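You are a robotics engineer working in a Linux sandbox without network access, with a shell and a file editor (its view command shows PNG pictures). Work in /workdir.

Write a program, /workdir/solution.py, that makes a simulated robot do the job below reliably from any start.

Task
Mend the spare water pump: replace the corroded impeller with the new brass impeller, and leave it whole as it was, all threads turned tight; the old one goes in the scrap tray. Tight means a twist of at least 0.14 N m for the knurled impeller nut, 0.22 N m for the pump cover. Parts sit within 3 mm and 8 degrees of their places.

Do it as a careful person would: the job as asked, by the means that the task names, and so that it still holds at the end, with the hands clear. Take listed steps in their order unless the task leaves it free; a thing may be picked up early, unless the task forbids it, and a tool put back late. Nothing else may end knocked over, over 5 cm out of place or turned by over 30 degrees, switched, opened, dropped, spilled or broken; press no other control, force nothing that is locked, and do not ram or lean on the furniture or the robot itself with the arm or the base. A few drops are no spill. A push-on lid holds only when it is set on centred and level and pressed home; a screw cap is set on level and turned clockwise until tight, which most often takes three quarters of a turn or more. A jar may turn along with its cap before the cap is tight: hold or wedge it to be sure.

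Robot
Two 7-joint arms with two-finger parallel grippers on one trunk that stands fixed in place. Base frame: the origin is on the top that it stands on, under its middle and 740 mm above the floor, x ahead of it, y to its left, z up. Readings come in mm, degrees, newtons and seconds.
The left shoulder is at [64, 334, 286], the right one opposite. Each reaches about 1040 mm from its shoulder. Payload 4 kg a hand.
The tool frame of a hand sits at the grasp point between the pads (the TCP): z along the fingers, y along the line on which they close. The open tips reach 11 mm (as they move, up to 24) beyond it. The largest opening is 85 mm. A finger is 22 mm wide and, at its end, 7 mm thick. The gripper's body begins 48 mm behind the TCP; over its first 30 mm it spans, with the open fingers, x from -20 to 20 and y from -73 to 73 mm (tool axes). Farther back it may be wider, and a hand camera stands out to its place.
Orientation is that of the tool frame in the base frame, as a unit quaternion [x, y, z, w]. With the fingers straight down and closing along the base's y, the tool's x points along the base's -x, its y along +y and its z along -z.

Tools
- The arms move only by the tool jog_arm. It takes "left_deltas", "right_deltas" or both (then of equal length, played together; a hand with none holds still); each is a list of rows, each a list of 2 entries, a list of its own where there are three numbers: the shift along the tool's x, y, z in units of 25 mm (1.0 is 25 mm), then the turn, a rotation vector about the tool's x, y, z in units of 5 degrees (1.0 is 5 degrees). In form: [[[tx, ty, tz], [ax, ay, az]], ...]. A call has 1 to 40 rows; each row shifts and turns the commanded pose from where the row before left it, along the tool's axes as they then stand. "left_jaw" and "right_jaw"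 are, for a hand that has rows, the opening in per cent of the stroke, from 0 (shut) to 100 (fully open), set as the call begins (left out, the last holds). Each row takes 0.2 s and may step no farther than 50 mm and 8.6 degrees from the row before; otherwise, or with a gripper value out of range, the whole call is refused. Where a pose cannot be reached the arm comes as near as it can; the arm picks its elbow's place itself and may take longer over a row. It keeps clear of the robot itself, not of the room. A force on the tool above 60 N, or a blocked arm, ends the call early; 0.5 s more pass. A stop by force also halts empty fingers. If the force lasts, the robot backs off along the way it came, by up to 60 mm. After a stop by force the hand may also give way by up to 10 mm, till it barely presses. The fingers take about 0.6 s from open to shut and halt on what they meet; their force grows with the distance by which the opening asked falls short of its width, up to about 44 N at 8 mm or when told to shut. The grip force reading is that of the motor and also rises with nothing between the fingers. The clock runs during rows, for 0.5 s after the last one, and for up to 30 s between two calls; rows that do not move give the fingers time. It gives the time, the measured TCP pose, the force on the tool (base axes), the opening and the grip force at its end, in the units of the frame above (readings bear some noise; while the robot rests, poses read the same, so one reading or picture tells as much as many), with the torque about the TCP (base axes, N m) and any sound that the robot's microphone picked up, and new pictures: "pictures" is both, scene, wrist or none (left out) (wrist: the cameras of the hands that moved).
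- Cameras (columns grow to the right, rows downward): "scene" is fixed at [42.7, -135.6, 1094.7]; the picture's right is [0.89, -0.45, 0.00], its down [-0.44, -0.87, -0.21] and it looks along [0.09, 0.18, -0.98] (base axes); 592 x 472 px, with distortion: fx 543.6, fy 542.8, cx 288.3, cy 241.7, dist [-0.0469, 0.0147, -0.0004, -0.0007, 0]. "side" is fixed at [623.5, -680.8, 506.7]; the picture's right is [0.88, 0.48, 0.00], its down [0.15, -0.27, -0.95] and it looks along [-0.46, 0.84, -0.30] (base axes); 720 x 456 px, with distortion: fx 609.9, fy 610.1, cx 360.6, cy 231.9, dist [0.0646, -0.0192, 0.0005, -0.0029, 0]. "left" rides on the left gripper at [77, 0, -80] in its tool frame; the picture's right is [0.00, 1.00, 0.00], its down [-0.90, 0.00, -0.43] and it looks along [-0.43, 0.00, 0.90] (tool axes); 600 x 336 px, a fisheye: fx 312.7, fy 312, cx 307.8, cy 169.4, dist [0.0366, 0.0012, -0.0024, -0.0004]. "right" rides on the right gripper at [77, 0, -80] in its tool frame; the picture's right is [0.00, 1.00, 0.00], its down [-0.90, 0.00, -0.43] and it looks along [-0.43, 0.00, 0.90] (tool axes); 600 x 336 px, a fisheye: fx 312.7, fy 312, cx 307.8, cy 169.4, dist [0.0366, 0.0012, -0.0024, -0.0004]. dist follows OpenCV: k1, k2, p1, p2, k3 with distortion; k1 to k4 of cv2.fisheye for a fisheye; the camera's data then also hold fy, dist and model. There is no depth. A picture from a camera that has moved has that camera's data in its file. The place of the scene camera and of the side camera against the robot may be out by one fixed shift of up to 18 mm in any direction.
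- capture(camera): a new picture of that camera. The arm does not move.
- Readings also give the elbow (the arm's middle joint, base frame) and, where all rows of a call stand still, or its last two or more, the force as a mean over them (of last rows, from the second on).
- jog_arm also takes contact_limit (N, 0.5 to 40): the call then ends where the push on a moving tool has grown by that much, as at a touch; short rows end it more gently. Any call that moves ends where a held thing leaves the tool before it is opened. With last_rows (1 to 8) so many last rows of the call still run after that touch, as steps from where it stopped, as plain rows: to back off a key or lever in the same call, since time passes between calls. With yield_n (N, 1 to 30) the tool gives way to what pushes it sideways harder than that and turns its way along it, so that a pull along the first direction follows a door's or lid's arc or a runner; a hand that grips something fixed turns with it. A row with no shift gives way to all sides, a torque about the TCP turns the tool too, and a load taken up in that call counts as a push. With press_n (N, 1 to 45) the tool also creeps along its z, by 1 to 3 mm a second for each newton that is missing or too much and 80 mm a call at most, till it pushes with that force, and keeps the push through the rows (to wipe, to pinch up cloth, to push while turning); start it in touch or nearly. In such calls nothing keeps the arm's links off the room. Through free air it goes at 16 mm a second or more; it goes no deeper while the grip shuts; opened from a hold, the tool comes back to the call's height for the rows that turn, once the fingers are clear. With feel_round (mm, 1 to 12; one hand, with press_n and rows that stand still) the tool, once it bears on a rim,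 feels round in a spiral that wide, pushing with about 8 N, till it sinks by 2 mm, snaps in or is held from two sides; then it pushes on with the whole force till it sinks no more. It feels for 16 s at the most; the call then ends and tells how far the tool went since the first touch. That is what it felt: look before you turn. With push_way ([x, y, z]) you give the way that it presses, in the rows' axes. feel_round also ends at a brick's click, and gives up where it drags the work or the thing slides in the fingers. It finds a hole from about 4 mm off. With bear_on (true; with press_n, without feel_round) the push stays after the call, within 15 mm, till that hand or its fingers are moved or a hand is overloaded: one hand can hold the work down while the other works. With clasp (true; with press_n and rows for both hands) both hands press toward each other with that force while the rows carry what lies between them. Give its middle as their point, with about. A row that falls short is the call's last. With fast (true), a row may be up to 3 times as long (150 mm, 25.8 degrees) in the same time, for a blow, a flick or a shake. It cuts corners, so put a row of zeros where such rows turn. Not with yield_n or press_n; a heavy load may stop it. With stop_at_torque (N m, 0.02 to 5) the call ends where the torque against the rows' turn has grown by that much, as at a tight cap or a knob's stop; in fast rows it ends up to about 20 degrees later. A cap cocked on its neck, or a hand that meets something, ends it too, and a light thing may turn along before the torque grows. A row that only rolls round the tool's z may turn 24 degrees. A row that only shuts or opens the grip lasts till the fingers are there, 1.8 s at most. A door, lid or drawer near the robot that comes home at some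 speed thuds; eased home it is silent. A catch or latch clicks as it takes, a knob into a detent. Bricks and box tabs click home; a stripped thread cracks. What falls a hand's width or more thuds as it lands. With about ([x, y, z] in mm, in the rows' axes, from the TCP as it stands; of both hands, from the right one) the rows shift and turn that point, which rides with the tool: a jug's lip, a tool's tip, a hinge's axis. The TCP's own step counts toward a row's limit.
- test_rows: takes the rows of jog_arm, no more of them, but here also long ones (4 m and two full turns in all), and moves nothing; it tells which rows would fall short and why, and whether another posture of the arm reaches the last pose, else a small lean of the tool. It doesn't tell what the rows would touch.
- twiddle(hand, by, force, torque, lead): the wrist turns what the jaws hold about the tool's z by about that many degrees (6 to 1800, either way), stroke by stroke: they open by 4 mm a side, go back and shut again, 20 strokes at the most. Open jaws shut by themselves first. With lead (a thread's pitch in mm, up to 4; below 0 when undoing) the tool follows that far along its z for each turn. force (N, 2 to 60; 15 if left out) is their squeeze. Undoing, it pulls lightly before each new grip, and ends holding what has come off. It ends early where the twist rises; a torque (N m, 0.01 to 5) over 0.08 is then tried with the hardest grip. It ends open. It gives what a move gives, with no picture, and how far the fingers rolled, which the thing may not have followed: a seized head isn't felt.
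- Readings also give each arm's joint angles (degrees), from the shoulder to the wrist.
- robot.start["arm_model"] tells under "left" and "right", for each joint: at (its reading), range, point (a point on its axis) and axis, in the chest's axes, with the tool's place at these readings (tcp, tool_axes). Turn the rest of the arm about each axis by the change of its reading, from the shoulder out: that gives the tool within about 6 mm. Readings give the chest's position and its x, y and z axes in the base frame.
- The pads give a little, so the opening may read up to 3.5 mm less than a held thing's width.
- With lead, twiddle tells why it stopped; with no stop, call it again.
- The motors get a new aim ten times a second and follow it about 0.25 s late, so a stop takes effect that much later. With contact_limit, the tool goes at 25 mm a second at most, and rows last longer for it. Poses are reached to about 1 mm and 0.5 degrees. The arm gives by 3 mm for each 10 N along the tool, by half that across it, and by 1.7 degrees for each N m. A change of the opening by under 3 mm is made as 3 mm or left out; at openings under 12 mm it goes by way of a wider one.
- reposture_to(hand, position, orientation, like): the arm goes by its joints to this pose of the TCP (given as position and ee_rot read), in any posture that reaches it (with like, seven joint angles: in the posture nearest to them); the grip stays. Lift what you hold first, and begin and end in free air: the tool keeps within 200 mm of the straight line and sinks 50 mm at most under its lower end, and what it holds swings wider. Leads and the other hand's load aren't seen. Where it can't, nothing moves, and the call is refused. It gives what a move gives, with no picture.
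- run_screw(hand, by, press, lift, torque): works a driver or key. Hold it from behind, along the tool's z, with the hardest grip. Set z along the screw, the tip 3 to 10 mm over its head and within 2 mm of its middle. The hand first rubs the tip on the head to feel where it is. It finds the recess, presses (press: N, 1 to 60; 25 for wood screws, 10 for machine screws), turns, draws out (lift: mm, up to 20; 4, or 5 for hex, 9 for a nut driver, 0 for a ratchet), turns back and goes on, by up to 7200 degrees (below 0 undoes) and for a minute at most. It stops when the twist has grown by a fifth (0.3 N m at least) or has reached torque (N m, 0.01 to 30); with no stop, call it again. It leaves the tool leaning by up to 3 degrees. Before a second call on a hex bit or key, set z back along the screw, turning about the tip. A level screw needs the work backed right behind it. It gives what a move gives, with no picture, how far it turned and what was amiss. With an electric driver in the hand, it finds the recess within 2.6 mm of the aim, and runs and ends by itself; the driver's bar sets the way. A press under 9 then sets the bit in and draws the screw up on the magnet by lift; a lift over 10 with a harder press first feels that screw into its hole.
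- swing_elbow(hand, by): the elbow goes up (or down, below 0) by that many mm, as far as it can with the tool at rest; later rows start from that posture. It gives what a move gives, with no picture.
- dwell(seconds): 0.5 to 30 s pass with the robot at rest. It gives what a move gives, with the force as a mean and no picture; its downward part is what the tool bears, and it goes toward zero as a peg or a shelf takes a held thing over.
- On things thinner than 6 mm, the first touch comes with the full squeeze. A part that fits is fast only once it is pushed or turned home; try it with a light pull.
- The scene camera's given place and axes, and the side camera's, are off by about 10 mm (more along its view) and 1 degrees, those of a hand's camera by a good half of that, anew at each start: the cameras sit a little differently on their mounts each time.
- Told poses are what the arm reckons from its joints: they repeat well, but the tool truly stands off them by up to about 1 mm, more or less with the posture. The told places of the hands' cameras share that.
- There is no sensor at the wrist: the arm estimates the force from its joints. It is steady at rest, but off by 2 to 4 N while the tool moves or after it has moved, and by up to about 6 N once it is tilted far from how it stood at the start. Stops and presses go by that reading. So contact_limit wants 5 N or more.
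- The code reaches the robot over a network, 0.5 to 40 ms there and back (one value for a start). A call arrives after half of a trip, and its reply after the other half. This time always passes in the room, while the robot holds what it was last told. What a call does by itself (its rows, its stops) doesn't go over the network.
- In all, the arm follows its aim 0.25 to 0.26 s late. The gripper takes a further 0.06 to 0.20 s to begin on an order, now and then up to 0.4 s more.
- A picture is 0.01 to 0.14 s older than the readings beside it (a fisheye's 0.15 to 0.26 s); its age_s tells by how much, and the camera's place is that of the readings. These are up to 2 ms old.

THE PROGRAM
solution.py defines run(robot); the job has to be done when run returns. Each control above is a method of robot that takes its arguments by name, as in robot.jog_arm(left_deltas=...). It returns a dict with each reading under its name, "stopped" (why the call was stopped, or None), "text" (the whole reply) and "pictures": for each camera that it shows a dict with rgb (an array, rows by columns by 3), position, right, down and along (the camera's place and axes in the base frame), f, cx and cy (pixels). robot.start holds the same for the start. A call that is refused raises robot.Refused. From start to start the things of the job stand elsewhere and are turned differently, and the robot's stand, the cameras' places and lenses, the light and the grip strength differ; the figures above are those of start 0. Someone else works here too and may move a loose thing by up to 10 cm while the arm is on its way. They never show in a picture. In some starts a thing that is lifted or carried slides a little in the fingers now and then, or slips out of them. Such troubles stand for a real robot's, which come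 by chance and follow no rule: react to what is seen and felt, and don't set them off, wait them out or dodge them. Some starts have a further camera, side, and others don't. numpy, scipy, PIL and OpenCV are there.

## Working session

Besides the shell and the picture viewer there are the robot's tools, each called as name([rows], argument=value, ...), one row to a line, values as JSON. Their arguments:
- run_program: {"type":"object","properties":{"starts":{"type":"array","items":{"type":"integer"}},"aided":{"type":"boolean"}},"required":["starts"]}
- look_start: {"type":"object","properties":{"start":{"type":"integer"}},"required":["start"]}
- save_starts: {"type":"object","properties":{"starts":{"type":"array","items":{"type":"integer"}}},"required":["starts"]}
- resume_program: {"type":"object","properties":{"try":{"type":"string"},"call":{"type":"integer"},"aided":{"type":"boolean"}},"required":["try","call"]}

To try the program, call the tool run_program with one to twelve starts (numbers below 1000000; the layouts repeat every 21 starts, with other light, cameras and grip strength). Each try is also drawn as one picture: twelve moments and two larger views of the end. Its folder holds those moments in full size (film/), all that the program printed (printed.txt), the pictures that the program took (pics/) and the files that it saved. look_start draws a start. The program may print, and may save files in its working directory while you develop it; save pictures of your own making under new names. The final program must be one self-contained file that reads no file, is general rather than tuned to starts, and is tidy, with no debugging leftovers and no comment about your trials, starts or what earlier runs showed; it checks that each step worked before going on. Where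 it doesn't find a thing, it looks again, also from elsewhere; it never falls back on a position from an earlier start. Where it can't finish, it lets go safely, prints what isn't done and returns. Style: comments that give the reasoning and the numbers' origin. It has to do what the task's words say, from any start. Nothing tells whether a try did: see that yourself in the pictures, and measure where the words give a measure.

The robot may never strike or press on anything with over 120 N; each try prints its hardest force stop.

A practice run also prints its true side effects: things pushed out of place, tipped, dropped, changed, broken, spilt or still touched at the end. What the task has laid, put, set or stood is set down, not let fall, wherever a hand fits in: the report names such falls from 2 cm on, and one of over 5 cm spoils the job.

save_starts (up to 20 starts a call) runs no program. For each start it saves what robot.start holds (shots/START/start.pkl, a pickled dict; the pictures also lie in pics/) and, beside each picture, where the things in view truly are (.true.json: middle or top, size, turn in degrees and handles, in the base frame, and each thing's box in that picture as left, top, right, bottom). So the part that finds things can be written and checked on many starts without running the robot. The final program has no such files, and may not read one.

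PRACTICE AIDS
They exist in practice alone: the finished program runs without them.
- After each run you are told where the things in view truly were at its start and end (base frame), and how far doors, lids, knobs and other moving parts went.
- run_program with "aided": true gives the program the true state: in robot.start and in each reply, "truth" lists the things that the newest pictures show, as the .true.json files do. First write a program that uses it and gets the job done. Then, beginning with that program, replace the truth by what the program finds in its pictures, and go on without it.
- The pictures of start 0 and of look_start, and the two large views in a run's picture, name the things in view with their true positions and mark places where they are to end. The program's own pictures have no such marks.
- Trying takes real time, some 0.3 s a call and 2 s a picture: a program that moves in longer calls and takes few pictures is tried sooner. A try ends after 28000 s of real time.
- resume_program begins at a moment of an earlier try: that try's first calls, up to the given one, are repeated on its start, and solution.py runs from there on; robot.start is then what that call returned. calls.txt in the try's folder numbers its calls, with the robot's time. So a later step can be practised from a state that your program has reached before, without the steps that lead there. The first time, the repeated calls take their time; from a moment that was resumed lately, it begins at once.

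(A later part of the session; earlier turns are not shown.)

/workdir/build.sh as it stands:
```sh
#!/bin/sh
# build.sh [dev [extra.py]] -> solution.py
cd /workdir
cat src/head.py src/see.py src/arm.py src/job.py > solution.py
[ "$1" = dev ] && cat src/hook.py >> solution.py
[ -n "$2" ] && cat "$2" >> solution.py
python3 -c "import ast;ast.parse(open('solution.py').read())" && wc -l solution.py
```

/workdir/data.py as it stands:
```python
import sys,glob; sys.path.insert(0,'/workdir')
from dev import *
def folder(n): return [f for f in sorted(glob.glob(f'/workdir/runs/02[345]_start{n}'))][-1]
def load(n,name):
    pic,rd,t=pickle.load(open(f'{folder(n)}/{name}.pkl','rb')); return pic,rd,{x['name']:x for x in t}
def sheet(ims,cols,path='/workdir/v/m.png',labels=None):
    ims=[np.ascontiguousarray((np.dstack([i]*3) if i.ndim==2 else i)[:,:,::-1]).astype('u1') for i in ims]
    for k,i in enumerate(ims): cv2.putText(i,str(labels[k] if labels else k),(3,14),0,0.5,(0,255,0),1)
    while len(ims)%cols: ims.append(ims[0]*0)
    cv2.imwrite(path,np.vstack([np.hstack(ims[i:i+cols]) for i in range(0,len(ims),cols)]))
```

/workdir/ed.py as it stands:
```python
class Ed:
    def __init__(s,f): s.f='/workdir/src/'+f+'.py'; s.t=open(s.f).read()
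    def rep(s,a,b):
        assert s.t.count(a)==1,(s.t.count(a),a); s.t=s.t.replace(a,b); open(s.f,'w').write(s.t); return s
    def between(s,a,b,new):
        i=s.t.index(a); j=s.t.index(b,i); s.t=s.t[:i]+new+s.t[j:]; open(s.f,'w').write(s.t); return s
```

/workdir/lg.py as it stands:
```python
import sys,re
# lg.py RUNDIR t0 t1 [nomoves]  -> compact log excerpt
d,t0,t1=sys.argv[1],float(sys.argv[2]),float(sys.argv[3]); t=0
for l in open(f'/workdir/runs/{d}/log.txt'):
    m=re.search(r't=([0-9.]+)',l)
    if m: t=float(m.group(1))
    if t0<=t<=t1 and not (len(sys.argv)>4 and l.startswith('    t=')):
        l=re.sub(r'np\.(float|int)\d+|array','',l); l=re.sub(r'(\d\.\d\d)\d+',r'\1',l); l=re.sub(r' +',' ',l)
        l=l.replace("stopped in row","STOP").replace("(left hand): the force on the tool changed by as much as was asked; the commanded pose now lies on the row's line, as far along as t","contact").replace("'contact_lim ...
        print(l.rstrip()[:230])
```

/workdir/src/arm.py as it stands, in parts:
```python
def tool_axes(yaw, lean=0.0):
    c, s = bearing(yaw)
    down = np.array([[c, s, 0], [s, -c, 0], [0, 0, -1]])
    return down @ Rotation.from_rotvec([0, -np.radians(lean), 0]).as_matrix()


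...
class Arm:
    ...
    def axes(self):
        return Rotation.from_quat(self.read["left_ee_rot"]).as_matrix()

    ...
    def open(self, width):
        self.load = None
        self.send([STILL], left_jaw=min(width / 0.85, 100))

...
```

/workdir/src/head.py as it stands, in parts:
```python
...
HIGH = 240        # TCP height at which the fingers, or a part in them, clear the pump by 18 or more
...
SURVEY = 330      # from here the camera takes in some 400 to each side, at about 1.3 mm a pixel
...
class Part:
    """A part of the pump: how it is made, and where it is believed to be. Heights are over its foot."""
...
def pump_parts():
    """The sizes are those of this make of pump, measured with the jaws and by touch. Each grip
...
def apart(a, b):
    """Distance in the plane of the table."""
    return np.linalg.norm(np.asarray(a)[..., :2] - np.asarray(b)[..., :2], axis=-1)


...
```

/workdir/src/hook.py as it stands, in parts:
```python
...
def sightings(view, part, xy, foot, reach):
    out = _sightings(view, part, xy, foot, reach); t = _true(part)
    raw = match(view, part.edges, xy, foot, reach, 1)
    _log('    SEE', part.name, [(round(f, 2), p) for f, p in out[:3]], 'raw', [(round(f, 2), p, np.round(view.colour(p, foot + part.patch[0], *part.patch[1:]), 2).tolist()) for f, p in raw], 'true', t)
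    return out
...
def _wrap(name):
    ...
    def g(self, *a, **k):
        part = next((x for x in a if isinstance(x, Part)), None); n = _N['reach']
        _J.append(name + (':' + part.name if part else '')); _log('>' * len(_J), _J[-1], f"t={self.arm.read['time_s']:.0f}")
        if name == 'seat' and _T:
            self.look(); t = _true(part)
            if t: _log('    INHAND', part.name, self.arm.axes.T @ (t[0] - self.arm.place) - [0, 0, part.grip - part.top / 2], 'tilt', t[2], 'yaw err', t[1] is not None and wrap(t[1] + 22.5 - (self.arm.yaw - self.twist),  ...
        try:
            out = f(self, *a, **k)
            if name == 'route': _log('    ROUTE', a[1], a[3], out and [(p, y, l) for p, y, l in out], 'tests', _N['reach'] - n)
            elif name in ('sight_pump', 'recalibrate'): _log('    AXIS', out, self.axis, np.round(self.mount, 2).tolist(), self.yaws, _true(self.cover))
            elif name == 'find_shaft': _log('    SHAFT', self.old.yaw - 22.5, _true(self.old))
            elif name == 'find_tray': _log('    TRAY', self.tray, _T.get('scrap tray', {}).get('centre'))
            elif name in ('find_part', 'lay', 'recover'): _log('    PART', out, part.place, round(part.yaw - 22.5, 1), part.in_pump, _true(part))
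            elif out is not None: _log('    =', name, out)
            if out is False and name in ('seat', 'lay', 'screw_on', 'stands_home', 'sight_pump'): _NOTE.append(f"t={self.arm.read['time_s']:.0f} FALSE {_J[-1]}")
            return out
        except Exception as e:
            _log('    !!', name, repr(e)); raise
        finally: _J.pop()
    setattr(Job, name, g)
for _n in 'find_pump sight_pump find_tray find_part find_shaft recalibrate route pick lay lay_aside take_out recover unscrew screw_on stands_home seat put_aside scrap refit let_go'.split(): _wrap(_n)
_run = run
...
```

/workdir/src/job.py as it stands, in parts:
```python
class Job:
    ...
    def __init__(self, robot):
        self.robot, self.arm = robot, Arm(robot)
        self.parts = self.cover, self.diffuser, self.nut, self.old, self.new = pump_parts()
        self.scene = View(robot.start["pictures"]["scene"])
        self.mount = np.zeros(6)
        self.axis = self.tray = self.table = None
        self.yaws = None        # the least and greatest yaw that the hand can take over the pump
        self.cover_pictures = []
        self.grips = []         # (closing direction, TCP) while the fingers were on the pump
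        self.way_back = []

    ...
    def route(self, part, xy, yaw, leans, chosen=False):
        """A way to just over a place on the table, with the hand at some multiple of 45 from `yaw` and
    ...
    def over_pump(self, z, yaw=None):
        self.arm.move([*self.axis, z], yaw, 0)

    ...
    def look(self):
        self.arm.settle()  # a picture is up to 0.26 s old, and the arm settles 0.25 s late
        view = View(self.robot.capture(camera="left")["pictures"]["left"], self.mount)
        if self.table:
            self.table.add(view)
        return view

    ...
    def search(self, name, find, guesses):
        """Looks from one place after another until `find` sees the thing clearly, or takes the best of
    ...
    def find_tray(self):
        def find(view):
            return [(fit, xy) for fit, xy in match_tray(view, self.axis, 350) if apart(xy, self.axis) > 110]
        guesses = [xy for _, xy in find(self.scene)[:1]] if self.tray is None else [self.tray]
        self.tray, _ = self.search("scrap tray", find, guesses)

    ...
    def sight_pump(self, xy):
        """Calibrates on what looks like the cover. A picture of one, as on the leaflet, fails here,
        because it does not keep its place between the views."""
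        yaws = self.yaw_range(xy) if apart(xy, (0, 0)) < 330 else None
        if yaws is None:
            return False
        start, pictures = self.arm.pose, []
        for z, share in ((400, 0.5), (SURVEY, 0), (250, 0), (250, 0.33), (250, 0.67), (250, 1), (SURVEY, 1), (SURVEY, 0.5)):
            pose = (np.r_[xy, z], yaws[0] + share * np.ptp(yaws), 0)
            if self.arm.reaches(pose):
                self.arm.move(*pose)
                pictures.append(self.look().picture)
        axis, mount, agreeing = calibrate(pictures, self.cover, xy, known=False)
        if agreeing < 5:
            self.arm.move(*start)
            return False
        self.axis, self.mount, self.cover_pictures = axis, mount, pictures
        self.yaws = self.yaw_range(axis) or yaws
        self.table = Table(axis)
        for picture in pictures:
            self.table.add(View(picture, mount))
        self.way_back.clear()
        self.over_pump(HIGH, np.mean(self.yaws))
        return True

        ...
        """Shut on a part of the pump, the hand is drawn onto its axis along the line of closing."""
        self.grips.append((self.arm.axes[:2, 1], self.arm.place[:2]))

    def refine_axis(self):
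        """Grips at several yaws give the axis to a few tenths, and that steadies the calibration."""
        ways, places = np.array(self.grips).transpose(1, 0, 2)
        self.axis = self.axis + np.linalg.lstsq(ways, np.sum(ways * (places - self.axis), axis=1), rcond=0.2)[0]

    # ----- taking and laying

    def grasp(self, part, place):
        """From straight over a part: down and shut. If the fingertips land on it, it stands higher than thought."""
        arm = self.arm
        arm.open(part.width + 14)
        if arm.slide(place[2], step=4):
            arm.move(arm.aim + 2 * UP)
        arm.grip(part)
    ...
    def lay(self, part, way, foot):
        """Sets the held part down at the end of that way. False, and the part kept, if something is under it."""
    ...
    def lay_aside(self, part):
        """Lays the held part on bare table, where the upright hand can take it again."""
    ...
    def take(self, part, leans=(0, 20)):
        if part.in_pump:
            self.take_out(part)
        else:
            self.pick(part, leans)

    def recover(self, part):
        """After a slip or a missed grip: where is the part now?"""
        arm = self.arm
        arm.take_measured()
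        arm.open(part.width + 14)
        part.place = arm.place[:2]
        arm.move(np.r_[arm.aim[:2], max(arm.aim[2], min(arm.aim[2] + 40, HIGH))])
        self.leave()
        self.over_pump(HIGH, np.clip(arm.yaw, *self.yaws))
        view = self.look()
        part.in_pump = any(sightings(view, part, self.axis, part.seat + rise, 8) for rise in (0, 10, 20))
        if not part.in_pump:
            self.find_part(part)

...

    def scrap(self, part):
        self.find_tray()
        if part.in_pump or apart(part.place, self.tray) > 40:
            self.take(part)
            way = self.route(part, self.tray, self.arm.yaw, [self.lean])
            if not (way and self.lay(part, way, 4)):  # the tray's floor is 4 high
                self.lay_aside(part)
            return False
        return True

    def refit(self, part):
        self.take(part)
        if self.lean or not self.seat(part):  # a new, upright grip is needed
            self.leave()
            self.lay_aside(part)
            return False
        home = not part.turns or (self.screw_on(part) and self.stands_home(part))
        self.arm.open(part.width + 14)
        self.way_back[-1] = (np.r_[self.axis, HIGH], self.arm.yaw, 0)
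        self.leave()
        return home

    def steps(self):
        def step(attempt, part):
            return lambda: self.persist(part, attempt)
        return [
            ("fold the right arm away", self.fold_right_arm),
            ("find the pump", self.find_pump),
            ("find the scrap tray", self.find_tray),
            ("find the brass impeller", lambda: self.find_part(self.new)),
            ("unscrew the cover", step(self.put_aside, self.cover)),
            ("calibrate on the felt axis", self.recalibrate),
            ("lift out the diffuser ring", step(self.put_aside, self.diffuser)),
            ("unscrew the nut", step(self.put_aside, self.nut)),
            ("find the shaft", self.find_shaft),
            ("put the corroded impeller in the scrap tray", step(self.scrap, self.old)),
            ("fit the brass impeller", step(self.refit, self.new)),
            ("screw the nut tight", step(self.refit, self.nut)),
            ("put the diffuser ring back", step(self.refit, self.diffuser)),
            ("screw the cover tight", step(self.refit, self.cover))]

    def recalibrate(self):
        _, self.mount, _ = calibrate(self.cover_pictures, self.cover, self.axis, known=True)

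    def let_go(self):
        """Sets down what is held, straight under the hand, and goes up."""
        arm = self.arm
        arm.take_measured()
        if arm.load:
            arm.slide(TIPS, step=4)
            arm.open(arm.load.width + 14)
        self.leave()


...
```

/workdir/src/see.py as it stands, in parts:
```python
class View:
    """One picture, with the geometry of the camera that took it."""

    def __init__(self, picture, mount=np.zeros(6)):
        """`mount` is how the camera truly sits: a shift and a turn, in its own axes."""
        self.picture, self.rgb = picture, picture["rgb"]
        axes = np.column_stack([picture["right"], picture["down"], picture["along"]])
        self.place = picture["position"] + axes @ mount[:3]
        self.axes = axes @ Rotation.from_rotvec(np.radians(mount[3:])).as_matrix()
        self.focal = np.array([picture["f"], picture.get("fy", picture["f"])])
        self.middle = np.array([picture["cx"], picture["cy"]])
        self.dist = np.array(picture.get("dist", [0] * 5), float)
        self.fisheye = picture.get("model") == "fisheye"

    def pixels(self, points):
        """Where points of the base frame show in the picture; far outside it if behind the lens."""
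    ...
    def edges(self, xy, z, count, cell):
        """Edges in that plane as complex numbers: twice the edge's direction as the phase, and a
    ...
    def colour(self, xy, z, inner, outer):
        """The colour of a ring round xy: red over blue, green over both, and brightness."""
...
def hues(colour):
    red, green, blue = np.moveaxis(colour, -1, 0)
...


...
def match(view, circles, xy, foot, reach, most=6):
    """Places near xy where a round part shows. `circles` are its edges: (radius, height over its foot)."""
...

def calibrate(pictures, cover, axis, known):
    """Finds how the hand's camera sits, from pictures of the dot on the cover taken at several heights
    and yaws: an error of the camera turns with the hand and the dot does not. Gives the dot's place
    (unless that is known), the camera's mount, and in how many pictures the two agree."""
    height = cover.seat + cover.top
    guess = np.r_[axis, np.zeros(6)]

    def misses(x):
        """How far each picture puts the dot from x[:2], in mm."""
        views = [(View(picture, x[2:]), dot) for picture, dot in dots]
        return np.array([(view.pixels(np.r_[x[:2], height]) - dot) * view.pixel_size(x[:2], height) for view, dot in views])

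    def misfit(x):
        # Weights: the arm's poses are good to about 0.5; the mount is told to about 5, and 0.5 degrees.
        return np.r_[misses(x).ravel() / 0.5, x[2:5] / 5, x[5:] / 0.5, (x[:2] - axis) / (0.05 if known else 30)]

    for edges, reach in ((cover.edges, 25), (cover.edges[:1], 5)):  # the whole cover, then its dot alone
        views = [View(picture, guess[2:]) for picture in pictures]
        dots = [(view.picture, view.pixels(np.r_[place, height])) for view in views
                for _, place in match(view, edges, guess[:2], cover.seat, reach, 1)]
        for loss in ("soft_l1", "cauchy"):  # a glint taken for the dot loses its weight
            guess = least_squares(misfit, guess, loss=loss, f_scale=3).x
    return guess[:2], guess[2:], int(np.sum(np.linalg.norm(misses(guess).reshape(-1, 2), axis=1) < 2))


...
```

```bash
cd /workdir && cat > col.py <<'E'
import sys,glob,pickle
from data import *
for f in ('head','see','arm'): exec(open(f'src/{f}.py').read())
NAMES={'pump cover':'pump cover','diffuser ring':'diffuser ring','impeller nut':'knurled impeller nut','corroded impeller':'corroded impeller','brass impeller':'new brass impeller'}
R={}
for pat in sys.argv[1:]:
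  for f in sorted(glob.glob(f'runs/{pat}/look*.pkl')):
    pic,mount,pose,tr_,J=pickle.load(open(f,'rb')); v=View(pic,mount); T={t['name']:t for t in tr_ or []}
    if not mount.any() or (J and J[-1].startswith('seat')): continue
    for p in pump_parts():
        t=T.get(NAMES[p.name])
        if not t or t.get('tilt',0)>3: continue
        c=np.array(t['centre']); foot=t['foot_top_z'][0]; uv=v.pixels(c)
        close=apart(c,pose[0])<15 and pose[0][2]<130
        inpump=foot>100
        if inpump and (p.name=='impeller nut' and not any(j.startswith('recover') for j in J)): continue
        if not(40<uv[0]<560 and 25<uv[1]<200): continue
        m=match(v,p.edges,c[:2],foot,5,1)
        if not m or m[0][0]<0.5 and not close: continue
        r,g,l=v.colour(m[0][1],foot+p.patch[0],*p.patch[1:])
        R.setdefault((p.name,'close' if close else 'pump' if inpump else 'far'),[]).append([m[0][0],apart(m[0][1],c),r,g,l,g-r/2])
for k in sorted(R):
    a=np.array(R[k]); print(f'{k[0]:18}{k[1]:6}{len(a):4}',*[f'{n} {a[:,i].min():.2f}..{a[:,i].max():.2f}' for i,n in enumerate(('fit','err','red','green','light','G-R'))])
E
python3 col.py '02[89]_*'; for n in 3 13; do grep -hE "INHAND|SHAFT|AXIS" runs/029_start$n/log.txt | sed -E 's/np\.(float|int)[0-9]+|array//g; s/ +/ /g' | cut -c1-150; done; python3 lg.py 029_start13 0 999 | awk '/>> seat:brass/{f=1} f' | cut -c1-130 | grep -v "SEE\|LOOK" | awk 'NR<16 || /seat:/{c=12} c-->0' | head -60
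```

```text
brass impeller    close   19 fit 0.60..0.71 err 0.47..2.13 red 1.15..1.62 green 0.29..0.42 light 3.84..4.78 G-R -0.44..-0.28
brass impeller    far     59 fit 0.54..0.93 err 0.25..3.65 red 0.05..1.48 green 0.02..0.36 light 3.90..5.57 G-R -0.38..0.01
corroded impeller close   20 fit 0.64..0.77 err 0.20..2.03 red -0.10..0.13 green 0.21..0.35 light 3.11..3.96 G-R 0.21..0.37
corroded impeller far     19 fit 0.59..0.93 err 0.13..3.10 red -0.08..0.04 green 0.23..0.32 light 3.68..4.69 G-R 0.21..0.29
corroded impeller pump    19 fit 0.52..0.73 err 0.35..4.02 red -0.08..0.12 green 0.07..0.27 light 2.66..4.61 G-R 0.07..0.28
diffuser ring     close   10 fit 0.57..0.81 err 0.18..2.54 red -0.04..0.11 green -0.02..0.08 light 3.24..4.09 G-R -0.02..0.04
diffuser ring     far     19 fit 0.55..0.88 err 0.85..3.71 red -0.01..0.17 green -0.01..0.06 light 2.75..4.39 G-R -0.04..0.04
impeller nut      close    8 fit 0.86..0.96 err 0.46..4.03 red -0.14..0.14 green 0.00..0.05 light 4.51..5.10 G-R -0.02..0.07
impeller nut      far     33 fit 0.75..0.95 err 0.50..3.70 red 0.00..0.19 green -0.00..0.04 light 4.70..5.59 G-R -0.06..0.00
pump cover        close   10 fit 0.65..0.76 err 0.24..1.96 red -0.97..-0.48 green -0.04..0.11 light 4.06..4.58 G-R 0.22..0.59
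pump cover        far     29 fit 0.68..0.84 err 0.54..4.78 red -1.14..-0.65 green 0.04..0.14 light 3.87..4.92 G-R 0.41..0.71
pump cover        pump     5 fit 0.56..0.75 err 0.65..2.83 red -0.90..-0.24 green 0.02..0.12 light 4.71..5.40 G-R 0.14..0.55
 AXIS True [ 20.9 -200.2] [-0.42, 1.09, 6.16, -0.34, 0.43, 0.2] (-30, 90) (([ 20., -200., 169.]), 0.0, 0, [140.0, 198.0])
 AXIS None [ 20.2 -201. ] [-0.22, 1.56, 6.09, -0.41, 0.49, -0.02] (-30, 90) (([-139., -150., 29.]), -45.0, 0, [0.0, 58.0])
 SHAFT 1.4081936 (([ 20., -200., 140.]), 0.0, 0, [128.0, 152.0])
 INHAND brass impeller [-0.6 -1.2 0.5] tilt 0 yaw err -0.40819358825683594
 INHAND impeller nut [ 0.4 -0.6 -0.1] tilt 1 yaw err -44.513416618814944
 INHAND diffuser ring [ 0.2 -0.6 -0.1] tilt 1 yaw err 22.499999999999943
 INHAND pump cover [ 0.7 -0.6 -0. ] tilt 0 yaw err 37.21551260004031
 AXIS True [ 151.1 -129.5] [-6.9, -6.94, 1.34, 0.34, -0.26, -0.04] (-195, 45) (([ 150., -130., 169.]), 90.0, 0, [140.0, 198.0])
 AXIS None [ 149.9 -129.9] [-5.15, -5.6, 4.74, 0.77, -0.72, 1.53] (-195, 45) (([ -9., -150., 29.]), -179.0, 0, [0.0, 58.0])
 SHAFT -2.0425682 (([ 150., -130., 140.]), 90.0, 0, [128.0, 152.0])
 INHAND brass impeller [-0.1 -0.1 0.5] tilt 0 yaw err 1.0425682067871094
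 INHAND impeller nut [-1.7 -0.5 -0.7] tilt 1 yaw err -43.90839942925072
 INHAND diffuser ring [-1.3 0. -0.6] tilt 0 yaw err 21.999999999999943
 INHAND pump cover [ 1.7 -0.3 -0.2] tilt 0 yaw err 30.5
>> seat:brass impeller t=369
 t=369.6 n=1 p=[ 149.9 -130.1 240. ] d=[ 0. -0.2 0. ] yaw=-70 F=[0.6, 0.0, -0.7] Tz=0.01 w=22.4 g=38.2
 INHAND brass impeller [-0.1 -0.1 0.5] tilt 0 yaw err 1.04
 t=371.4 n=6 p=[ 149.7 -130.1 240.2] d=[-0.2 -0.2 0.2] yaw=-115 F=[-0.4, -0.9, -0.3] Tz=-0.04 w=22.4 g=36.9
 t=372.1 n=1 p=[ 150.1 -130.1 240.4] d=[ 0.2 -0.2 0.4] yaw=-115 F=[-0.4, -0.5, 0.1] Tz=-0.09 w=22.4 g=37.3
 t=372.9 n=1 p=[ 149.6 -130.4 214.2] d=[-0.3 -0.5 0.7] yaw=-115 F=[0.3, -2.0, -1.4] Tz=-0.11 w=22.4 g=37.7
 t=377.4 n=19 {cl: 7} p=[ 149.7 -130.4 163.8] d=[-0.2 -0.5 6.3] yaw=-115 F=[1.5, -1.4, 0.3] Tz=0.03 w=22.4 g=38.5 STOP 19 contact
 t=378.6 n=3 {cl: 7} p=[ 149.7 -130.4 163.8] d=[-0.2 -0.5 6.3] yaw=-115 F=[1.3, -1.5, 0.3] Tz=-0.03 w=22.4 g=37.4 STOP 3 contacth
 t=379.6 n=1 {jaw: 42.70} p=[ 149.6 -130.4 163.7] d=[-0.3 -0.5 -0.1] yaw=-115 F=[1.2, -1.8, 0.1] Tz=-0.02 w=36.4 g=0.1
 = seat True
 t=380.3 n=1 {jaw: 42.70} p=[ 149.6 -130.4 163.7] d=[0. 0. 0.] yaw=-115 F=[1.2, -1.9, 0.1] Tz=-0.01 w=36.4 g=0.0
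 t=381.4 n=2 p=[ 150.1 -129.8 240.2] d=[0.2 0.1 0.2] yaw=-115 F=[-0.1, -1.6, 1.9] Tz=-0.15 w=36.4 g=0.0
 = refit True
> refit:impeller nut t=381
>> pick:impeller nut t=381
>>> route:impeller nut t=381
 ROUTE [272. -69.2] (0, 20) [(([272. , -69.2, 240. ]), (-97.5), 0), (([272. , -69.2, 64. ]), (-97.5), 0)] tests 1
 t=382.6 n=1 {jaw: 40.58} p=[ 150. -129.8 240.1] d=[0.1 0.1 0.1] yaw=-115 F=[0.0, -1.6, 2.0] Tz=-0.16 w=33.6 g=0.0
 t=384.0 n=4 p=[272.8 -68.8 240.1] d=[0.8 0.4 0.1] yaw=-98 F=[0.2, -1.0, 0.4] Tz=0.04 w=33.6 g=0.1
 t=385.7 n=5 p=[272. -69. 63.] d=[-0. 0.2 -1. ] yaw=-98 F=[-0.1, -1.2, 0.2] Tz=-0.04 w=33.6 g=0.0
 t=386.4 n=1 p=[271.9 -69. 63.4] d=[-0.1 0.2 -0.6] yaw=-98 F=[0.0, -1.1, 0.1] Tz=-0.05 w=33.6 g=0.1
 t=387.2 n=1 p=[271.9 -71.4 49.4] d=[-0.1 -0.3 -0.6] yaw=-98 F=[0.5, -1.1, 0.1] Tz=0.03 w=33.6 g=0.0
 t=388.0 n=1 {jaw: 40.58} p=[271.8 -71.3 49.7] d=[-0.2 -0.2 -0.3] yaw=-98 F=[0.2, -1.6, 0.5] Tz=-0.05 w=33.6 g=0.0
 t=389.7 n=6 {cl: 7} p=[272.2 -71.1 26.1] d=[ 0.2 -0. -0.4] yaw=-98 F=[1.2, -1.3, 0.9] Tz=0.14 w=33.6 g=0.1
 t=390.6 n=1 {jaw: 0} p=[272.3 -71.6 26. ] d=[ 0.3 -0.5 -0.5] yaw=-98 F=[1.2, -1.5, 0.9] Tz=0.08 w=20.4 g=37.1
 t=391.8 n=3 p=[272.3 -71.1 56.9] d=[ 0.3 -0. 0.4] yaw=-98 F=[0.1, -1.5, -1.4] Tz=-0.02 w=20.4 g=38.0
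>> seat:impeller nut t=396
 t=396.3 n=1 p=[ 149.9 -129.4 239.8] d=[ 0. 0.5 -0.2] yaw=-115 F=[0.5, -0.4, -1.7] Tz=0.0 w=20.4 g=38.1
 INHAND impeller nut [-1.7 -0.5 -0.7] tilt 1 yaw err -43.90
 t=400.9 n=20 p=[ 150.1 -129.5 239.5] d=[ 0.2 0.4 -0.5] yaw=38 F=[2.0, -0.2, 0.0] Tz=0.07 w=20.4 g=37.5
 t=401.6 n=1 p=[ 150.1 -129.8 239.5] d=[ 0.2 0.1 -0.5] yaw=38 F=[1.5, -0.8, 0.4] Tz=0.1 w=20.4 g=37.6
 t=402.3 n=1 p=[ 150.6 -129.5 203.9] d=[ 0.7 0.4 -0.6] yaw=38 F=[1.5, -1.5, 0.0] Tz=-0.13 w=20.4 g=38.5
 t=404.9 n=9 {cl: 7} p=[ 150.9 -129.2 183.6] d=[1. 0.7 4.6] yaw=38 F=[1.1, -1.2, 1.0] Tz=0.05 w=20.4 g=37.7 STOP 9 contacth
 t=406.0 n=2 {cl: 7} p=[ 150.9 -129.2 183.6] d=[1. 0.7 4.6] yaw=38 F=[1.1, -1.2, 0.9] Tz=0.05 w=20.4 g=37.9 STOP 2 contacth
 t=406.9 n=1 {jaw: 40.58} p=[ 149.8 -130.1 183.4] d=[-0.1 -0.2 -0.2] yaw=38 F=[0.6, -1.3, 0.5] Tz=-0.02 w=34.4 g=0.0
 = seat True
>> screw_on:impeller nut t=407
 t=407.6 n=1 {jaw: 40.58} p=[ 149.8 -130.1 183.5] d=[0. 0. 0.1] yaw=37 F=[0.6, -1.3, 0.6] Tz=-0.03 w=34.4 g=0.0
>> seat:diffuser ring t=548
 t=548.3 n=1 p=[ 150.2 -129.5 239.4] d=[ 0.3 0.4 -0.6] yaw=-22 F=[0.5, -1.1, -0.9] Tz=-0.03 w=42.0 g=37.9
 INHAND diffuser ring [-1.3 0. -0.6] tilt 0 yaw err 21.99
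 t=550.7 n=9 p=[ 150.1 -130.1 240.2] d=[ 0.2 -0.2 0.2] yaw=-90 F=[0.7, -1.8, -1.7] Tz=-0.27 w=42.0 g=37.9
 t=551.4 n=1 p=[ 150.2 -130.1 239.9] d=[ 0.3 -0.2 -0.1] yaw=-90 F=[0.8, -1.8, -1.7] Tz=-0.26 w=42.0 g=37.6
 t=552.1 n=1 p=[ 150.4 -129.8 213.4] d=[ 0.5 0.1 -0.6] yaw=-90 F=[0.1, -0.3, 0.8] Tz=0.06 w=42.0 g=37.9
 t=555.9 n=15 {cl: 7} p=[ 150.4 -130.3 175.1] d=[ 0.5 -0.4 5.1] yaw=-90 F=[0.2, -1.1, 0.2] Tz=-0.02 w=42.0 g=38.3 STOP 15 contact
 t=557.1 n=2 {cl: 7} p=[ 150.5 -130.6 175.1] d=[ 0.6 -0.7 5.1] yaw=-90 F=[-0.3, -1.3, 0.6] Tz=-0.01 w=42.0 g=37.7 STOP 2 contacth
 t=558.1 n=1 {jaw: 65.76} p=[ 150.5 -130.6 175.1] d=[ 0.6 -0.7 0. ] yaw=-90 F=[-0.2, -1.5, 0.1] Tz=0.0 w=55.6 g=0.1
 = seat True
 t=558.8 n=1 {jaw: 65.76} p=[ 150.5 -129.4 175.1] d=[0. 1.2 0. ] yaw=-90 F=[-0.6, -1.7, -0.3] Tz=-0.06 w=55.6 g=0.0
 t=559.7 n=2 p=[ 149.4 -129. 240.1] d=[-0.5 0.9 0.1] yaw=-90 F=[-0.4, -0.7, -0.9] Tz=-0.04 w=55.6 g=0.0
>> seat:pump cover t=576
 t=576.7 n=1 p=[ 149.7 -129.4 239.8] d=[-0.2 0.5 -0.2] yaw=-90 F=[-0.2, -1.6, -1.9] Tz=-0.03 w=55.6 g=37.6
 INHAND pump cover [ 1.7 -0.3 -0.2] tilt 0 yaw err 30.5
 t=580.5 n=16 p=[ 149.3 -129.6 239.6] d=[-0.6 0.3 -0.4] yaw=38 F=[0.9, -1.5, -2.5] Tz=-0.01 w=55.6 g=37.8
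 t=581.2 n=1 p=[ 149.3 -129.6 239.9] d=[-0.6 0.3 -0.1] yaw=38 F=[0.2, -0.9, -2.1] Tz=-0.05 w=55.6 g=37.8
 t=581.9 n=1 p=[ 149.7 -129.3 226.6] d=[-0.2 0.6 -0.4] yaw=38 F=[0.9, -1.2, -1.7] Tz=-0.05 w=55.6 g=37.6
 t=585.3 n=14 {cl: 7} p=[ 149.3 -130.5 193.1] d=[-0.6 -0.6 5.7] yaw=38 F=[2.4, -4.1, -3.1] Tz=-0.15 w=56.0 g=37.5 STOP 14 contact
 t=586.5 n=2 {cl: 7} p=[ 149.3 -130.5 193.1] d=[-0.6 -0.6 5.7] yaw=38 F=[2.0, -3.1, -1.1] Tz=-0.07 w=56.0 g=37.1 STOP 2 contacth
 t=587.4 n=1 {jaw: 80.82} p=[ 149.4 -129.3 193.3] d=[-0.5 0.6 0.2] yaw=38 F=[1.3, 0.0, 0.4] Tz=-0.03 w=69.2 g=0.1
 = seat True
```

```bash
cd /workdir && grep -l MOVED runs/02[345]*/printed.txt; python3 - <<'E'
from ed import Ed
Ed('head').rep('''    colour: Callable      # tests that ring's (red over blue, green over both, brightness), all as logs
''','''    colour: Callable      # tests the logs of that ring's red, green and blue (white is 5.6)
''').between('''    return (
        Part("pump cover"''','\n\ndef wrap','''    return (
        Part("pump cover", [(8.5, 58), (20, 57), (47.5, 20)], (20, 30, 44),
             lambda r, g, b: b > r + 0.05,  # blue, however pale under glare
             grip=49, width=54.7, seat=140, turns=2, pitch=2.2, tight=0.22),
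        Part("diffuser ring", [(15, 30), (21, 30), (35, 2)], (5, 24, 33),
             lambda r, g, b: abs(r - b) < 0.4 and g < 4.8,  # black
             grip=36, width=41.9, seat=140),
        Part("impeller nut", [(11, 14), (3, 14)], (14, 5, 9),
             lambda r, g, b: abs(r - b) < 0.4 and g > 3.8,  # steel
             grip=26.5, width=20.5, seat=152, turns=6.5, pitch=1.0, tight=0.14),
        Part("corroded impeller", **impeller,
             colour=lambda r, g, b: g > max(r + 0.05, b) and g < 5.3),  # verdigris
        Part("brass impeller", **impeller, in_pump=False,
             colour=lambda r, g, b: r > g - 0.05 and (r > b + 0.6 or r > 5.1)))  # yellow, or white under glare
''')
s=Ed('see').rep('''"""The colour of a ring round xy: red over blue, green over both, and brightness."""''','''"""The median log colour of a ring round xy."""''')
s.between('        return hues(np.log(np.median','def circle','        return np.log(np.median(self.rgb[v, u], axis=0) + 12)\n\n\n')
s.between('        red, green, light = hues(','            even =','''        r, g, b = cv2.split(cv2.GaussianBlur(colour, (0, 0), 1.2))
        red, green, light = r - b, g - (r + b) / 2, (r + g + b) / 3
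        wood = seen & (red > 0.28) & (apart(self.places, self.middle) < 260)
        if wood.sum() > 300:
''')
E
sed -i 's/r,g,l=v.colour(m\[0\]\[1\],foot+p.patch\[0\],\*p.patch\[1:\])/c3=v.colour(m[0][1],foot+p.patch[0],*p.patch[1:])/; s/apart(m\[0\]\[1\],c),r,g,l,g-r\/2\]/apart(m[0][1],c),c3[0]-c3[2],c3[1]-c3[0],c3[1],p.colour(*c3)]/; '"s/('fit','err','red','green','light','G-R')/('fit','err','r-b','g-r','g','ok')/" col.py; python3 col.py '02[89]_*'; cat > cal.py <<'E'
import sys,glob,pickle
from data import *
for f in ('head','see','arm'): exec(open(f'src/{f}.py').read())
import re
for d in sorted(glob.glob('runs/'+sys.argv[1])):
    L=[pickle.load(open(f,'rb')) for f in sorted(glob.glob(d+'/look*.pkl'))]
    P=[l for l in L if l[4][-1]=='sight_pump']; cover=pump_parts()[0]
    ax=[np.array(re.findall(r'-?\d+\.\d*',l)[:2],float) for l in open(d+'/log.txt') if 'AXIS' in l]
    for a,k in zip(ax,(False,True)):
        x,m,n=calibrate([l[0] for l in P],cover,a,k)
        r=[match(View(l[0],m),cover.edges[:1],x,140,5,1) for l in P]
        print(d[-10:],x,m,n,' '.join('%.1f,%.1f(%.1f)'%(*(q[0][1]-x),q[0][0]) if q else '-' for q in r))
E
python3 cal.py '029*'
```

```text
brass impeller    close   19 fit 0.60..0.71 err 0.47..2.13 r-b 1.15..1.62 g-r -0.44..-0.28 g 4.11..4.97 ok 1.00..1.00
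brass impeller    far     59 fit 0.54..0.93 err 0.25..3.65 r-b 0.05..1.48 g-r -0.38..0.01 g 4.06..5.59 ok 1.00..1.00
corroded impeller close   20 fit 0.64..0.77 err 0.20..2.03 r-b -0.10..0.13 g-r 0.21..0.37 g 3.26..4.16 ok 1.00..1.00
corroded impeller far     19 fit 0.59..0.93 err 0.13..3.10 r-b -0.08..0.04 g-r 0.21..0.29 g 3.89..4.86 ok 1.00..1.00
corroded impeller pump    19 fit 0.52..0.73 err 0.35..4.02 r-b -0.08..0.12 g-r 0.07..0.28 g 2.71..4.73 ok 1.00..1.00
diffuser ring     close   10 fit 0.57..0.81 err 0.18..2.54 r-b -0.04..0.11 g-r -0.02..0.04 g 3.30..4.09 ok 1.00..1.00
diffuser ring     far     19 fit 0.55..0.88 err 0.85..3.71 r-b -0.01..0.17 g-r -0.04..0.04 g 2.77..4.43 ok 1.00..1.00
impeller nut      close    8 fit 0.86..0.96 err 0.46..4.03 r-b -0.14..0.14 g-r -0.02..0.07 g 4.53..5.11 ok 1.00..1.00
impeller nut      far     33 fit 0.75..0.95 err 0.50..3.70 r-b 0.00..0.19 g-r -0.06..0.00 g 4.70..5.59 ok 1.00..1.00
pump cover        close   10 fit 0.65..0.76 err 0.24..1.96 r-b -0.97..-0.48 g-r 0.22..0.59 g 4.13..4.64 ok 1.00..1.00
pump cover        far     29 fit 0.68..0.84 err 0.54..4.78 r-b -1.14..-0.65 g-r 0.41..0.71 g 3.95..4.99 ok 1.00..1.00
pump cover        pump     5 fit 0.56..0.75 err 0.65..2.83 r-b -0.90..-0.24 g-r 0.14..0.55 g 4.78..5.42 ok 1.00..1.00
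029_start0 [ 149.39 -128.66] [-2.3  -2.92  0.08  0.09 -0.06  0.  ] 8 -0.0,-0.1(0.6) -0.2,-0.0(0.9) 0.3,-0.2(0.9) 0.0,-0.1(0.9) -0.3,-0.2(0.8) 0.2,0.3(0.9) 0.1,-0.1(0.9) 0.0,0.4(0.5)
029_start0 [ 150.26 -129.57] [-2.36 -4.45 -3.86 -0.21 -0.11 -0.16] 8 -0.3,0.3(0.6) -1.8,0.7(0.9) -0.8,0.3(0.9) -0.8,0.3(0.9) -0.7,0.5(0.8) -1.1,-0.3(0.9) -0.4,1.4(0.9) -0.4,0.6(0.5)
29_start13 [ 151.07 -129.55] [-6.89 -6.93  1.32  0.34 -0.26 -0.04] 8 -0.0,0.0(0.7) -0.3,0.0(0.9) 0.7,-0.9(0.9) 0.2,-0.3(0.9) -0.2,-0.5(0.8) -0.1,-0.0(0.9) 0.1,0.1(0.9) -0.1,0.6(0.7)
29_start13 [ 149.94 -129.88] [-5.27 -5.65  4.59  0.76 -0.69  1.44] 8 0.2,0.1(0.7) 0.6,0.7(0.9) 0.9,0.3(0.9) 0.9,-0.3(0.9) 0.7,-0.0(0.8) 0.6,0.4(0.9) 1.1,0.1(0.9) 0.5,0.9(0.7)
29_start18 [  20.88 -199.15] [-0.91  4.48  4.01 -0.2   0.04  0.04] 8 -0.4,-0.0(0.9) 0.3,-0.0(0.9) -0.4,0.3(0.9) -0.0,-0.0(0.9) 0.3,-0.2(0.9) -0.4,-0.1(0.9) 0.0,0.2(0.9) 0.4,-0.0(0.9)
29_start18 [  20.32 -199.88] [-1.31  5.77  7.56  0.07  0.2  -0.03] 8 -0.2,0.1(0.9) 0.1,0.8(0.9) -0.1,1.0(0.9) 0.0,0.5(0.9) 0.5,0.0(0.9) 1.0,0.1(0.9) 0.8,0.2(0.9) 0.4,0.1(0.9)
029_start3 [  20.88 -200.2 ] [-0.42  1.09  6.12 -0.34  0.43  0.2 ] 8 -0.1,0.0(0.9) 0.2,0.0(0.9) -0.3,-0.0(0.9) 0.2,-0.1(0.9) 0.5,0.2(0.9) 0.4,-0.2(0.9) -0.0,0.1(0.9) 0.3,0.1(0.9)
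029_start3 [  20.22 -200.98] [-0.25  1.56  6.13 -0.4   0.49 -0.01] 8 -0.0,0.2(0.9) 0.1,0.9(0.9) -0.5,0.8(0.9) 0.3,0.2(0.9) 1.0,0.2(0.9) 1.4,-0.1(0.9) 1.0,0.1(0.9) 0.4,0.2(0.9)
029_start8 [ 150.68 -128.2 ] [-4.45  1.73 -3.65  0.16 -0.08  0.02] 8 0.0,-0.1(0.7) 0.0,0.1(0.9) -0.1,-0.2(0.9) -0.0,-0.0(0.9) 0.0,-0.3(0.8) 0.0,0.1(0.9) -0.0,0.1(0.9) 0.0,0.4(0.7)
029_start8 [ 150.02 -129.74] [-4.04  2.72 -2.22  0.56 -0.09  0.59] 7 -0.0,0.4(0.7) 0.4,2.3(0.9) 0.4,1.6(0.9) 0.3,1.4(0.9) 0.7,0.8(0.8) 0.9,1.5(0.9) 1.3,1.4(0.9) 0.2,1.4(0.7)
029_start9 [  19.52 -199.74] [-3.46 -0.56  0.28  0.09  0.19  0.14] 8 -0.2,0.1(0.9) -0.1,0.0(0.9) 0.1,-0.0(0.9) -0.0,0.0(0.9) 0.1,-0.0(0.9) 0.1,-0.1(0.9) -0.2,0.1(0.9) 0.2,-0.1(0.9)
029_start9 [  19.89 -200.19] [-3.15 -1.01 -1.06 -0.03  0.21  0.2 ] 8 -0.2,0.1(0.9) -0.6,0.0(0.9) -0.5,0.1(0.9) -0.2,0.1(0.9) 0.1,0.2(0.9) 0.1,0.4(0.9) -0.1,0.6(0.9) 0.1,0.1(0.9)
```

```bash
cd /workdir && ./build.sh dev && cat > cal2.py <<'E'
import sys,glob,pickle,re
from data import *
for f in ('head','see','arm'): exec(open(f'src/{f}.py').read())
E={k:[] for k in ('free','shift','half','forced')}
for d in sorted(sum((glob.glob('runs/'+a) for a in sys.argv[1:]),[])):
    L={int(f[-6:-4]):pickle.load(open(f,'rb')) for f in sorted(glob.glob(d+'/look*.pkl'))}
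    P=[l for l in L.values() if l[4][-1]=='sight_pump']; parts={p.name:p for p in pump_parts()}
    log=open(d+'/log.txt').read().split('\n')
    ax=[np.array(re.findall(r'-?\d+\.\d*',l)[:2],float) for l in log if 'AXIS' in l]
    x,m,_=calibrate([l[0] for l in P],parts['pump cover'],ax[0],False); _,m2,_=calibrate([l[0] for l in P],parts['pump cover'],ax[1],True)
    for i,l in enumerate(log):
        if l.startswith('    LOOK'):
            pic,_,pose,_,J=L[int(l.split()[1])]
            if not J[-1].startswith('lay:') or pose[2] or J[0].startswith('refit'): continue
            rel=next(k for k in log[i::-1] if 'left_jaw' in k); at=np.array(re.search(r'p=\[(.*?)\]',rel).group(1).split(),float)[:2]
            p=parts[J[-1][4:]]; foot=4 if 'corr' in p.name else 0; line=d[-10:]+' %-9s'%p.name[-9:]
            for k,(mm,sh) in dict(free=(m,0),shift=(m,ax[1]-x),half=(m,(ax[1]-x)/2),forced=(m2,0)).items():
                e=match(View(pic,mm),p.edges,at,foot,8,1)[0][1]+sh-at; e=tool_axes(pose[1])[:2,:2].T@e; E[k].append(e); line+=f' {k} {np.round(e,1)}'
            print(line)
for k in E: a=np.array(E[k]); print(k,'mean',a.mean(0),'rms',np.sqrt((a**2).mean(0)),'max',np.abs(a).max(0))
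E
python3 cal2.py '029*'
```

```text
1062 solution.py
029_start0 ump cover free [ 2.  -0.4] shift [1.1 0.7] half [1.6 0.1] forced [ 1.3 -0.4]
029_start0 user ring free [ 1.7 -0.8] shift [1.6 0.5] half [ 1.7 -0.1] forced [ 2.4 -1.1]
029_start0 eller nut free [ 2.2 -0.3] shift [1.4 0.7] half [1.8 0.2] forced [ 2.7 -0.3]
029_start0  impeller free [ 0.2 -0.7] shift [ 1.4 -0.2] half [ 0.8 -0.4] forced [-0.2 -0.9]
29_start13 ump cover free [ 0.8 -1. ] shift [0.4 0.1] half [ 0.6 -0.4] forced [ 0.6 -0.7]
29_start13 user ring free [ 0.3 -0.6] shift [ 1.4 -0.1] half [ 0.8 -0.4] forced [ 0.4 -0.7]
29_start13 eller nut free [1.1 1.1] shift [0.6 0. ] half [0.9 0.6] forced [1.1 1. ]
29_start13  impeller free [ 2.3 -0.3] shift [1.3 0.5] half [1.8 0.1] forced [ 2.  -0.4]
29_start18 ump cover free [ 0.5 -0.5] shift [-0.4 -0.2] half [ 0.1 -0.4] forced [-0.1 -0.9]
29_start18 user ring free [-0.4  0.7] shift [ 0.2 -0.1] half [-0.1  0.3] forced [-1.2  0.8]
29_start18 eller nut free [ 1.1 -0.5] shift [ 0.2 -0.1] half [ 0.7 -0.3] forced [ 0.5 -0.5]
29_start18  impeller free [0.8 0.2] shift [-0.1 -0. ] half [0.3 0.1] forced [0.3 0.2]
029_start3 ump cover free [ 1.5 -0. ] shift [0.5 0.3] half [1.  0.1] forced [0.8 0.4]
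029_start3 user ring free [1.  0.8] shift [ 1.7 -0. ] half [1.4 0.4] forced [0.3 1.2]
029_start3 eller nut free [1.4 0.8] shift [0.5 0.4] half [1.  0.6] forced [0.8 1.2]
029_start3  impeller free [ 1.4 -0.2] shift [0.5 0.2] half [ 1. -0.] forced [0.8 0.1]
029_start8 ump cover free [0.6 0.4] shift [-1.1 -0.1] half [-0.3  0.2] forced [0.8 1.2]
029_start8 user ring free [-0.1 -0.4] shift [1.5 0.3] half [ 0.7 -0.1] forced [-0.1 -0. ]
029_start8 eller nut free [2.5 0.4] shift [ 0.8 -0.1] half [1.7 0.1] forced [2.7 0.6]
029_start8  impeller free [ 0.9 -1.5] shift [0.9 0.2] half [ 0.9 -0.6] forced [ 1.1 -1.2]
029_start9 ump cover free [-0.7 -0.7] shift [-0.6 -0.1] half [-0.6 -0.4] forced [-0.8 -0.2]
029_start9 user ring free [0.1 1.1] shift [0.7 1.2] half [0.4 1.1] forced [0.1 1.5]
029_start9 eller nut free [ 0.4 -0.7] shift [ 0.5 -0.1] half [ 0.5 -0.4] forced [ 0.5 -0.4]
029_start9  impeller free [2.6 0.2] shift [3.2 0.4] half [2.9 0.3] forced [2.7 0.6]
free mean [ 1.01 -0.13] rms [1.35 0.69] max [2.65 1.51]
shift mean [0.76 0.19] rms [1.16 0.39] max [3.17 1.17]
half mean [0.89 0.03] rms [1.17 0.4 ] max [2.91 1.14]
forced mean [0.81 0.04] rms [1.31 0.8 ] max [2.74 1.51]
```

```bash
cd /workdir && python3 - <<'E'
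from ed import Ed
s=Ed('see')
s.rep('''    def __init__(self, picture, mount=np.zeros(6)):
        """`mount` is how the camera truly sits: a shift and a turn, in its own axes."""''','''    def __init__(self, picture, mount=np.zeros(6), shift=np.zeros(2)):
        """`mount` is how the camera truly sits: a shift and a turn, in its own axes. `shift` is in the base frame."""''')
s.rep('''picture["position"] + axes @ mount[:3]''','''picture["position"] + axes @ mount[:3] + np.r_[shift, 0]''')
s.rep('def calibrate(pictures, cover, axis, known):','def calibrate(pictures, cover, xy):')
s.rep('''Gives the dot's place
    (unless that is known), the camera's mount, and''','''Gives the dot's place,
    the camera's mount, and''')
s.rep('guess = np.r_[axis, np.zeros(6)]','guess = np.r_[xy, np.zeros(6)]')
s.rep(', x[5:] / 0.5, (x[:2] - axis) / (0.05 if known else 30)]',', x[5:] / 0.5]')
j=Ed('job')
j.rep('self.mount = np.zeros(6)\n','self.mount, self.shift = np.zeros(6), np.zeros(2)\n')
j.rep('        self.cover_pictures = []\n','')
j.rep('["left"], self.mount)','["left"], self.mount, self.shift)')
j.rep(', xy, known=False)',', xy)')
j.rep('self.axis, self.mount, self.cover_pictures = axis, mount, pictures','self.axis, self.mount = axis, mount')
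j.between('    def refine_axis','    # ----- taking','''    def refine_axis(self):
        """Grips at several yaws give the axis to a few tenths. The camera is out by as much elsewhere."""
        ways, places = np.array(self.grips).transpose(1, 0, 2)
        change = np.linalg.lstsq(ways, np.sum(ways * (places - self.axis), axis=1), rcond=0.2)[0]
        self.axis, self.shift = self.axis + change, self.shift + change

''')
j.rep('''            ("calibrate on the felt axis", self.recalibrate),\n''','')
j.between('    def recalibrate','    def let_go','')
j.rep('''            ("screw the cover tight", step(self.refit, self.cover))]''','''            ("screw the cover tight", step(self.refit, self.cover)),
            ("lift the hand clear", lambda: self.over_pump(SURVEY))]''')
j.between('    def scrap(','    def refit','''    def scrap(self, part):
        self.find_tray()
        self.take(part)
        way = self.route(part, self.tray, self.arm.yaw, [self.lean])
        if not (way and self.lay(part, way, 4)):  # the tray's floor is 4 high
            self.lay_aside(part)
        self.find_tray()
        return apart(part.place, self.tray) < 40

''')
j.between("        self.over_pump(HIGH, np.clip(arm.yaw, *self.yaws))","        if not part.in_pump:\n            self.find_part",'''        part.in_pump = False
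        if apart(part.place, self.axis) < 50:  # it may have dropped back, if not all the way
            self.over_pump(HIGH, np.mean(self.yaws))
            view = self.look()
            part.in_pump = any(sightings(view, part, self.axis, part.seat + rise, 8) for rise in (0, 10, 20))
''')
h=Ed('hook').rep("self.mount)\n    pickle","self.mount, self.shift)\n    pickle").rep("('sight_pump', 'recalibrate')","('sight_pump', 'unscrew')").rep(' recalibrate route',' route')
E
./build.sh dev; python3 lg.py 029_start9 0 999 | grep -B4 -A1 "!! take_out\|!! lay \|!! pick" | cut -c1-200
```

```text
1060 solution.py
>> lay:corroded impeller t=381
 t=384.1 n=12 p=[ 208.8 -177.6 239.1] d=[ 0.6 -0.1 -0.9] yaw=-67 F=[-0.3, 0.1, 0.0] Tz=-0.13 w=22.4 g=38.8
 t=385.6 n=5 p=[ 207.8 -178. 73.5] d=[-0.4 -0.5 -0.5] yaw=-67 F=[-0.3, 1.0, -0.2] Tz=0.0 w=22.4 g=38.1
 t=386.0 n=15 {cl: 7} p=[ 207.7 -178.2 72.3] d=[-0.5 -0.7 40.8] yaw=-67 F=[0.0, 0.6, 1.2] Tz=0.03 w=0.0 g=27.6 STOP 1 (left hand): the held thing left the tool; the commanded pose is now the measured 
 !! lay Slip('the corroded impeller slipped from the fingers')
 !! scrap Slip('the corroded impeller slipped from the fingers')
--
 t=558.6 n=4 p=[ 20.3 -200.3 331. ] d=[ 0.4 -0. 1. ] yaw=23 F=[1.6, -0.5, 0.6] Tz=-0.04 w=36.4 g=0.0
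 t=559.8 n=3 p=[ 19.8 -200.2 240.2] d=[-0.1 0.1 0.2] yaw=23 F=[0.9, 0.3, 1.2] Tz=0.0 w=36.4 g=0.1
 SQUARE 18.7 0.49
 PART None [ 166. -344.9] 18.7 False (([ 165., -346., 12.]), 19.0, 0, [0.0, 24.0])
 !! pick Trouble('the hand cannot get at the brass impeller')
 !! refit Trouble('the hand cannot get at the brass impeller')
```

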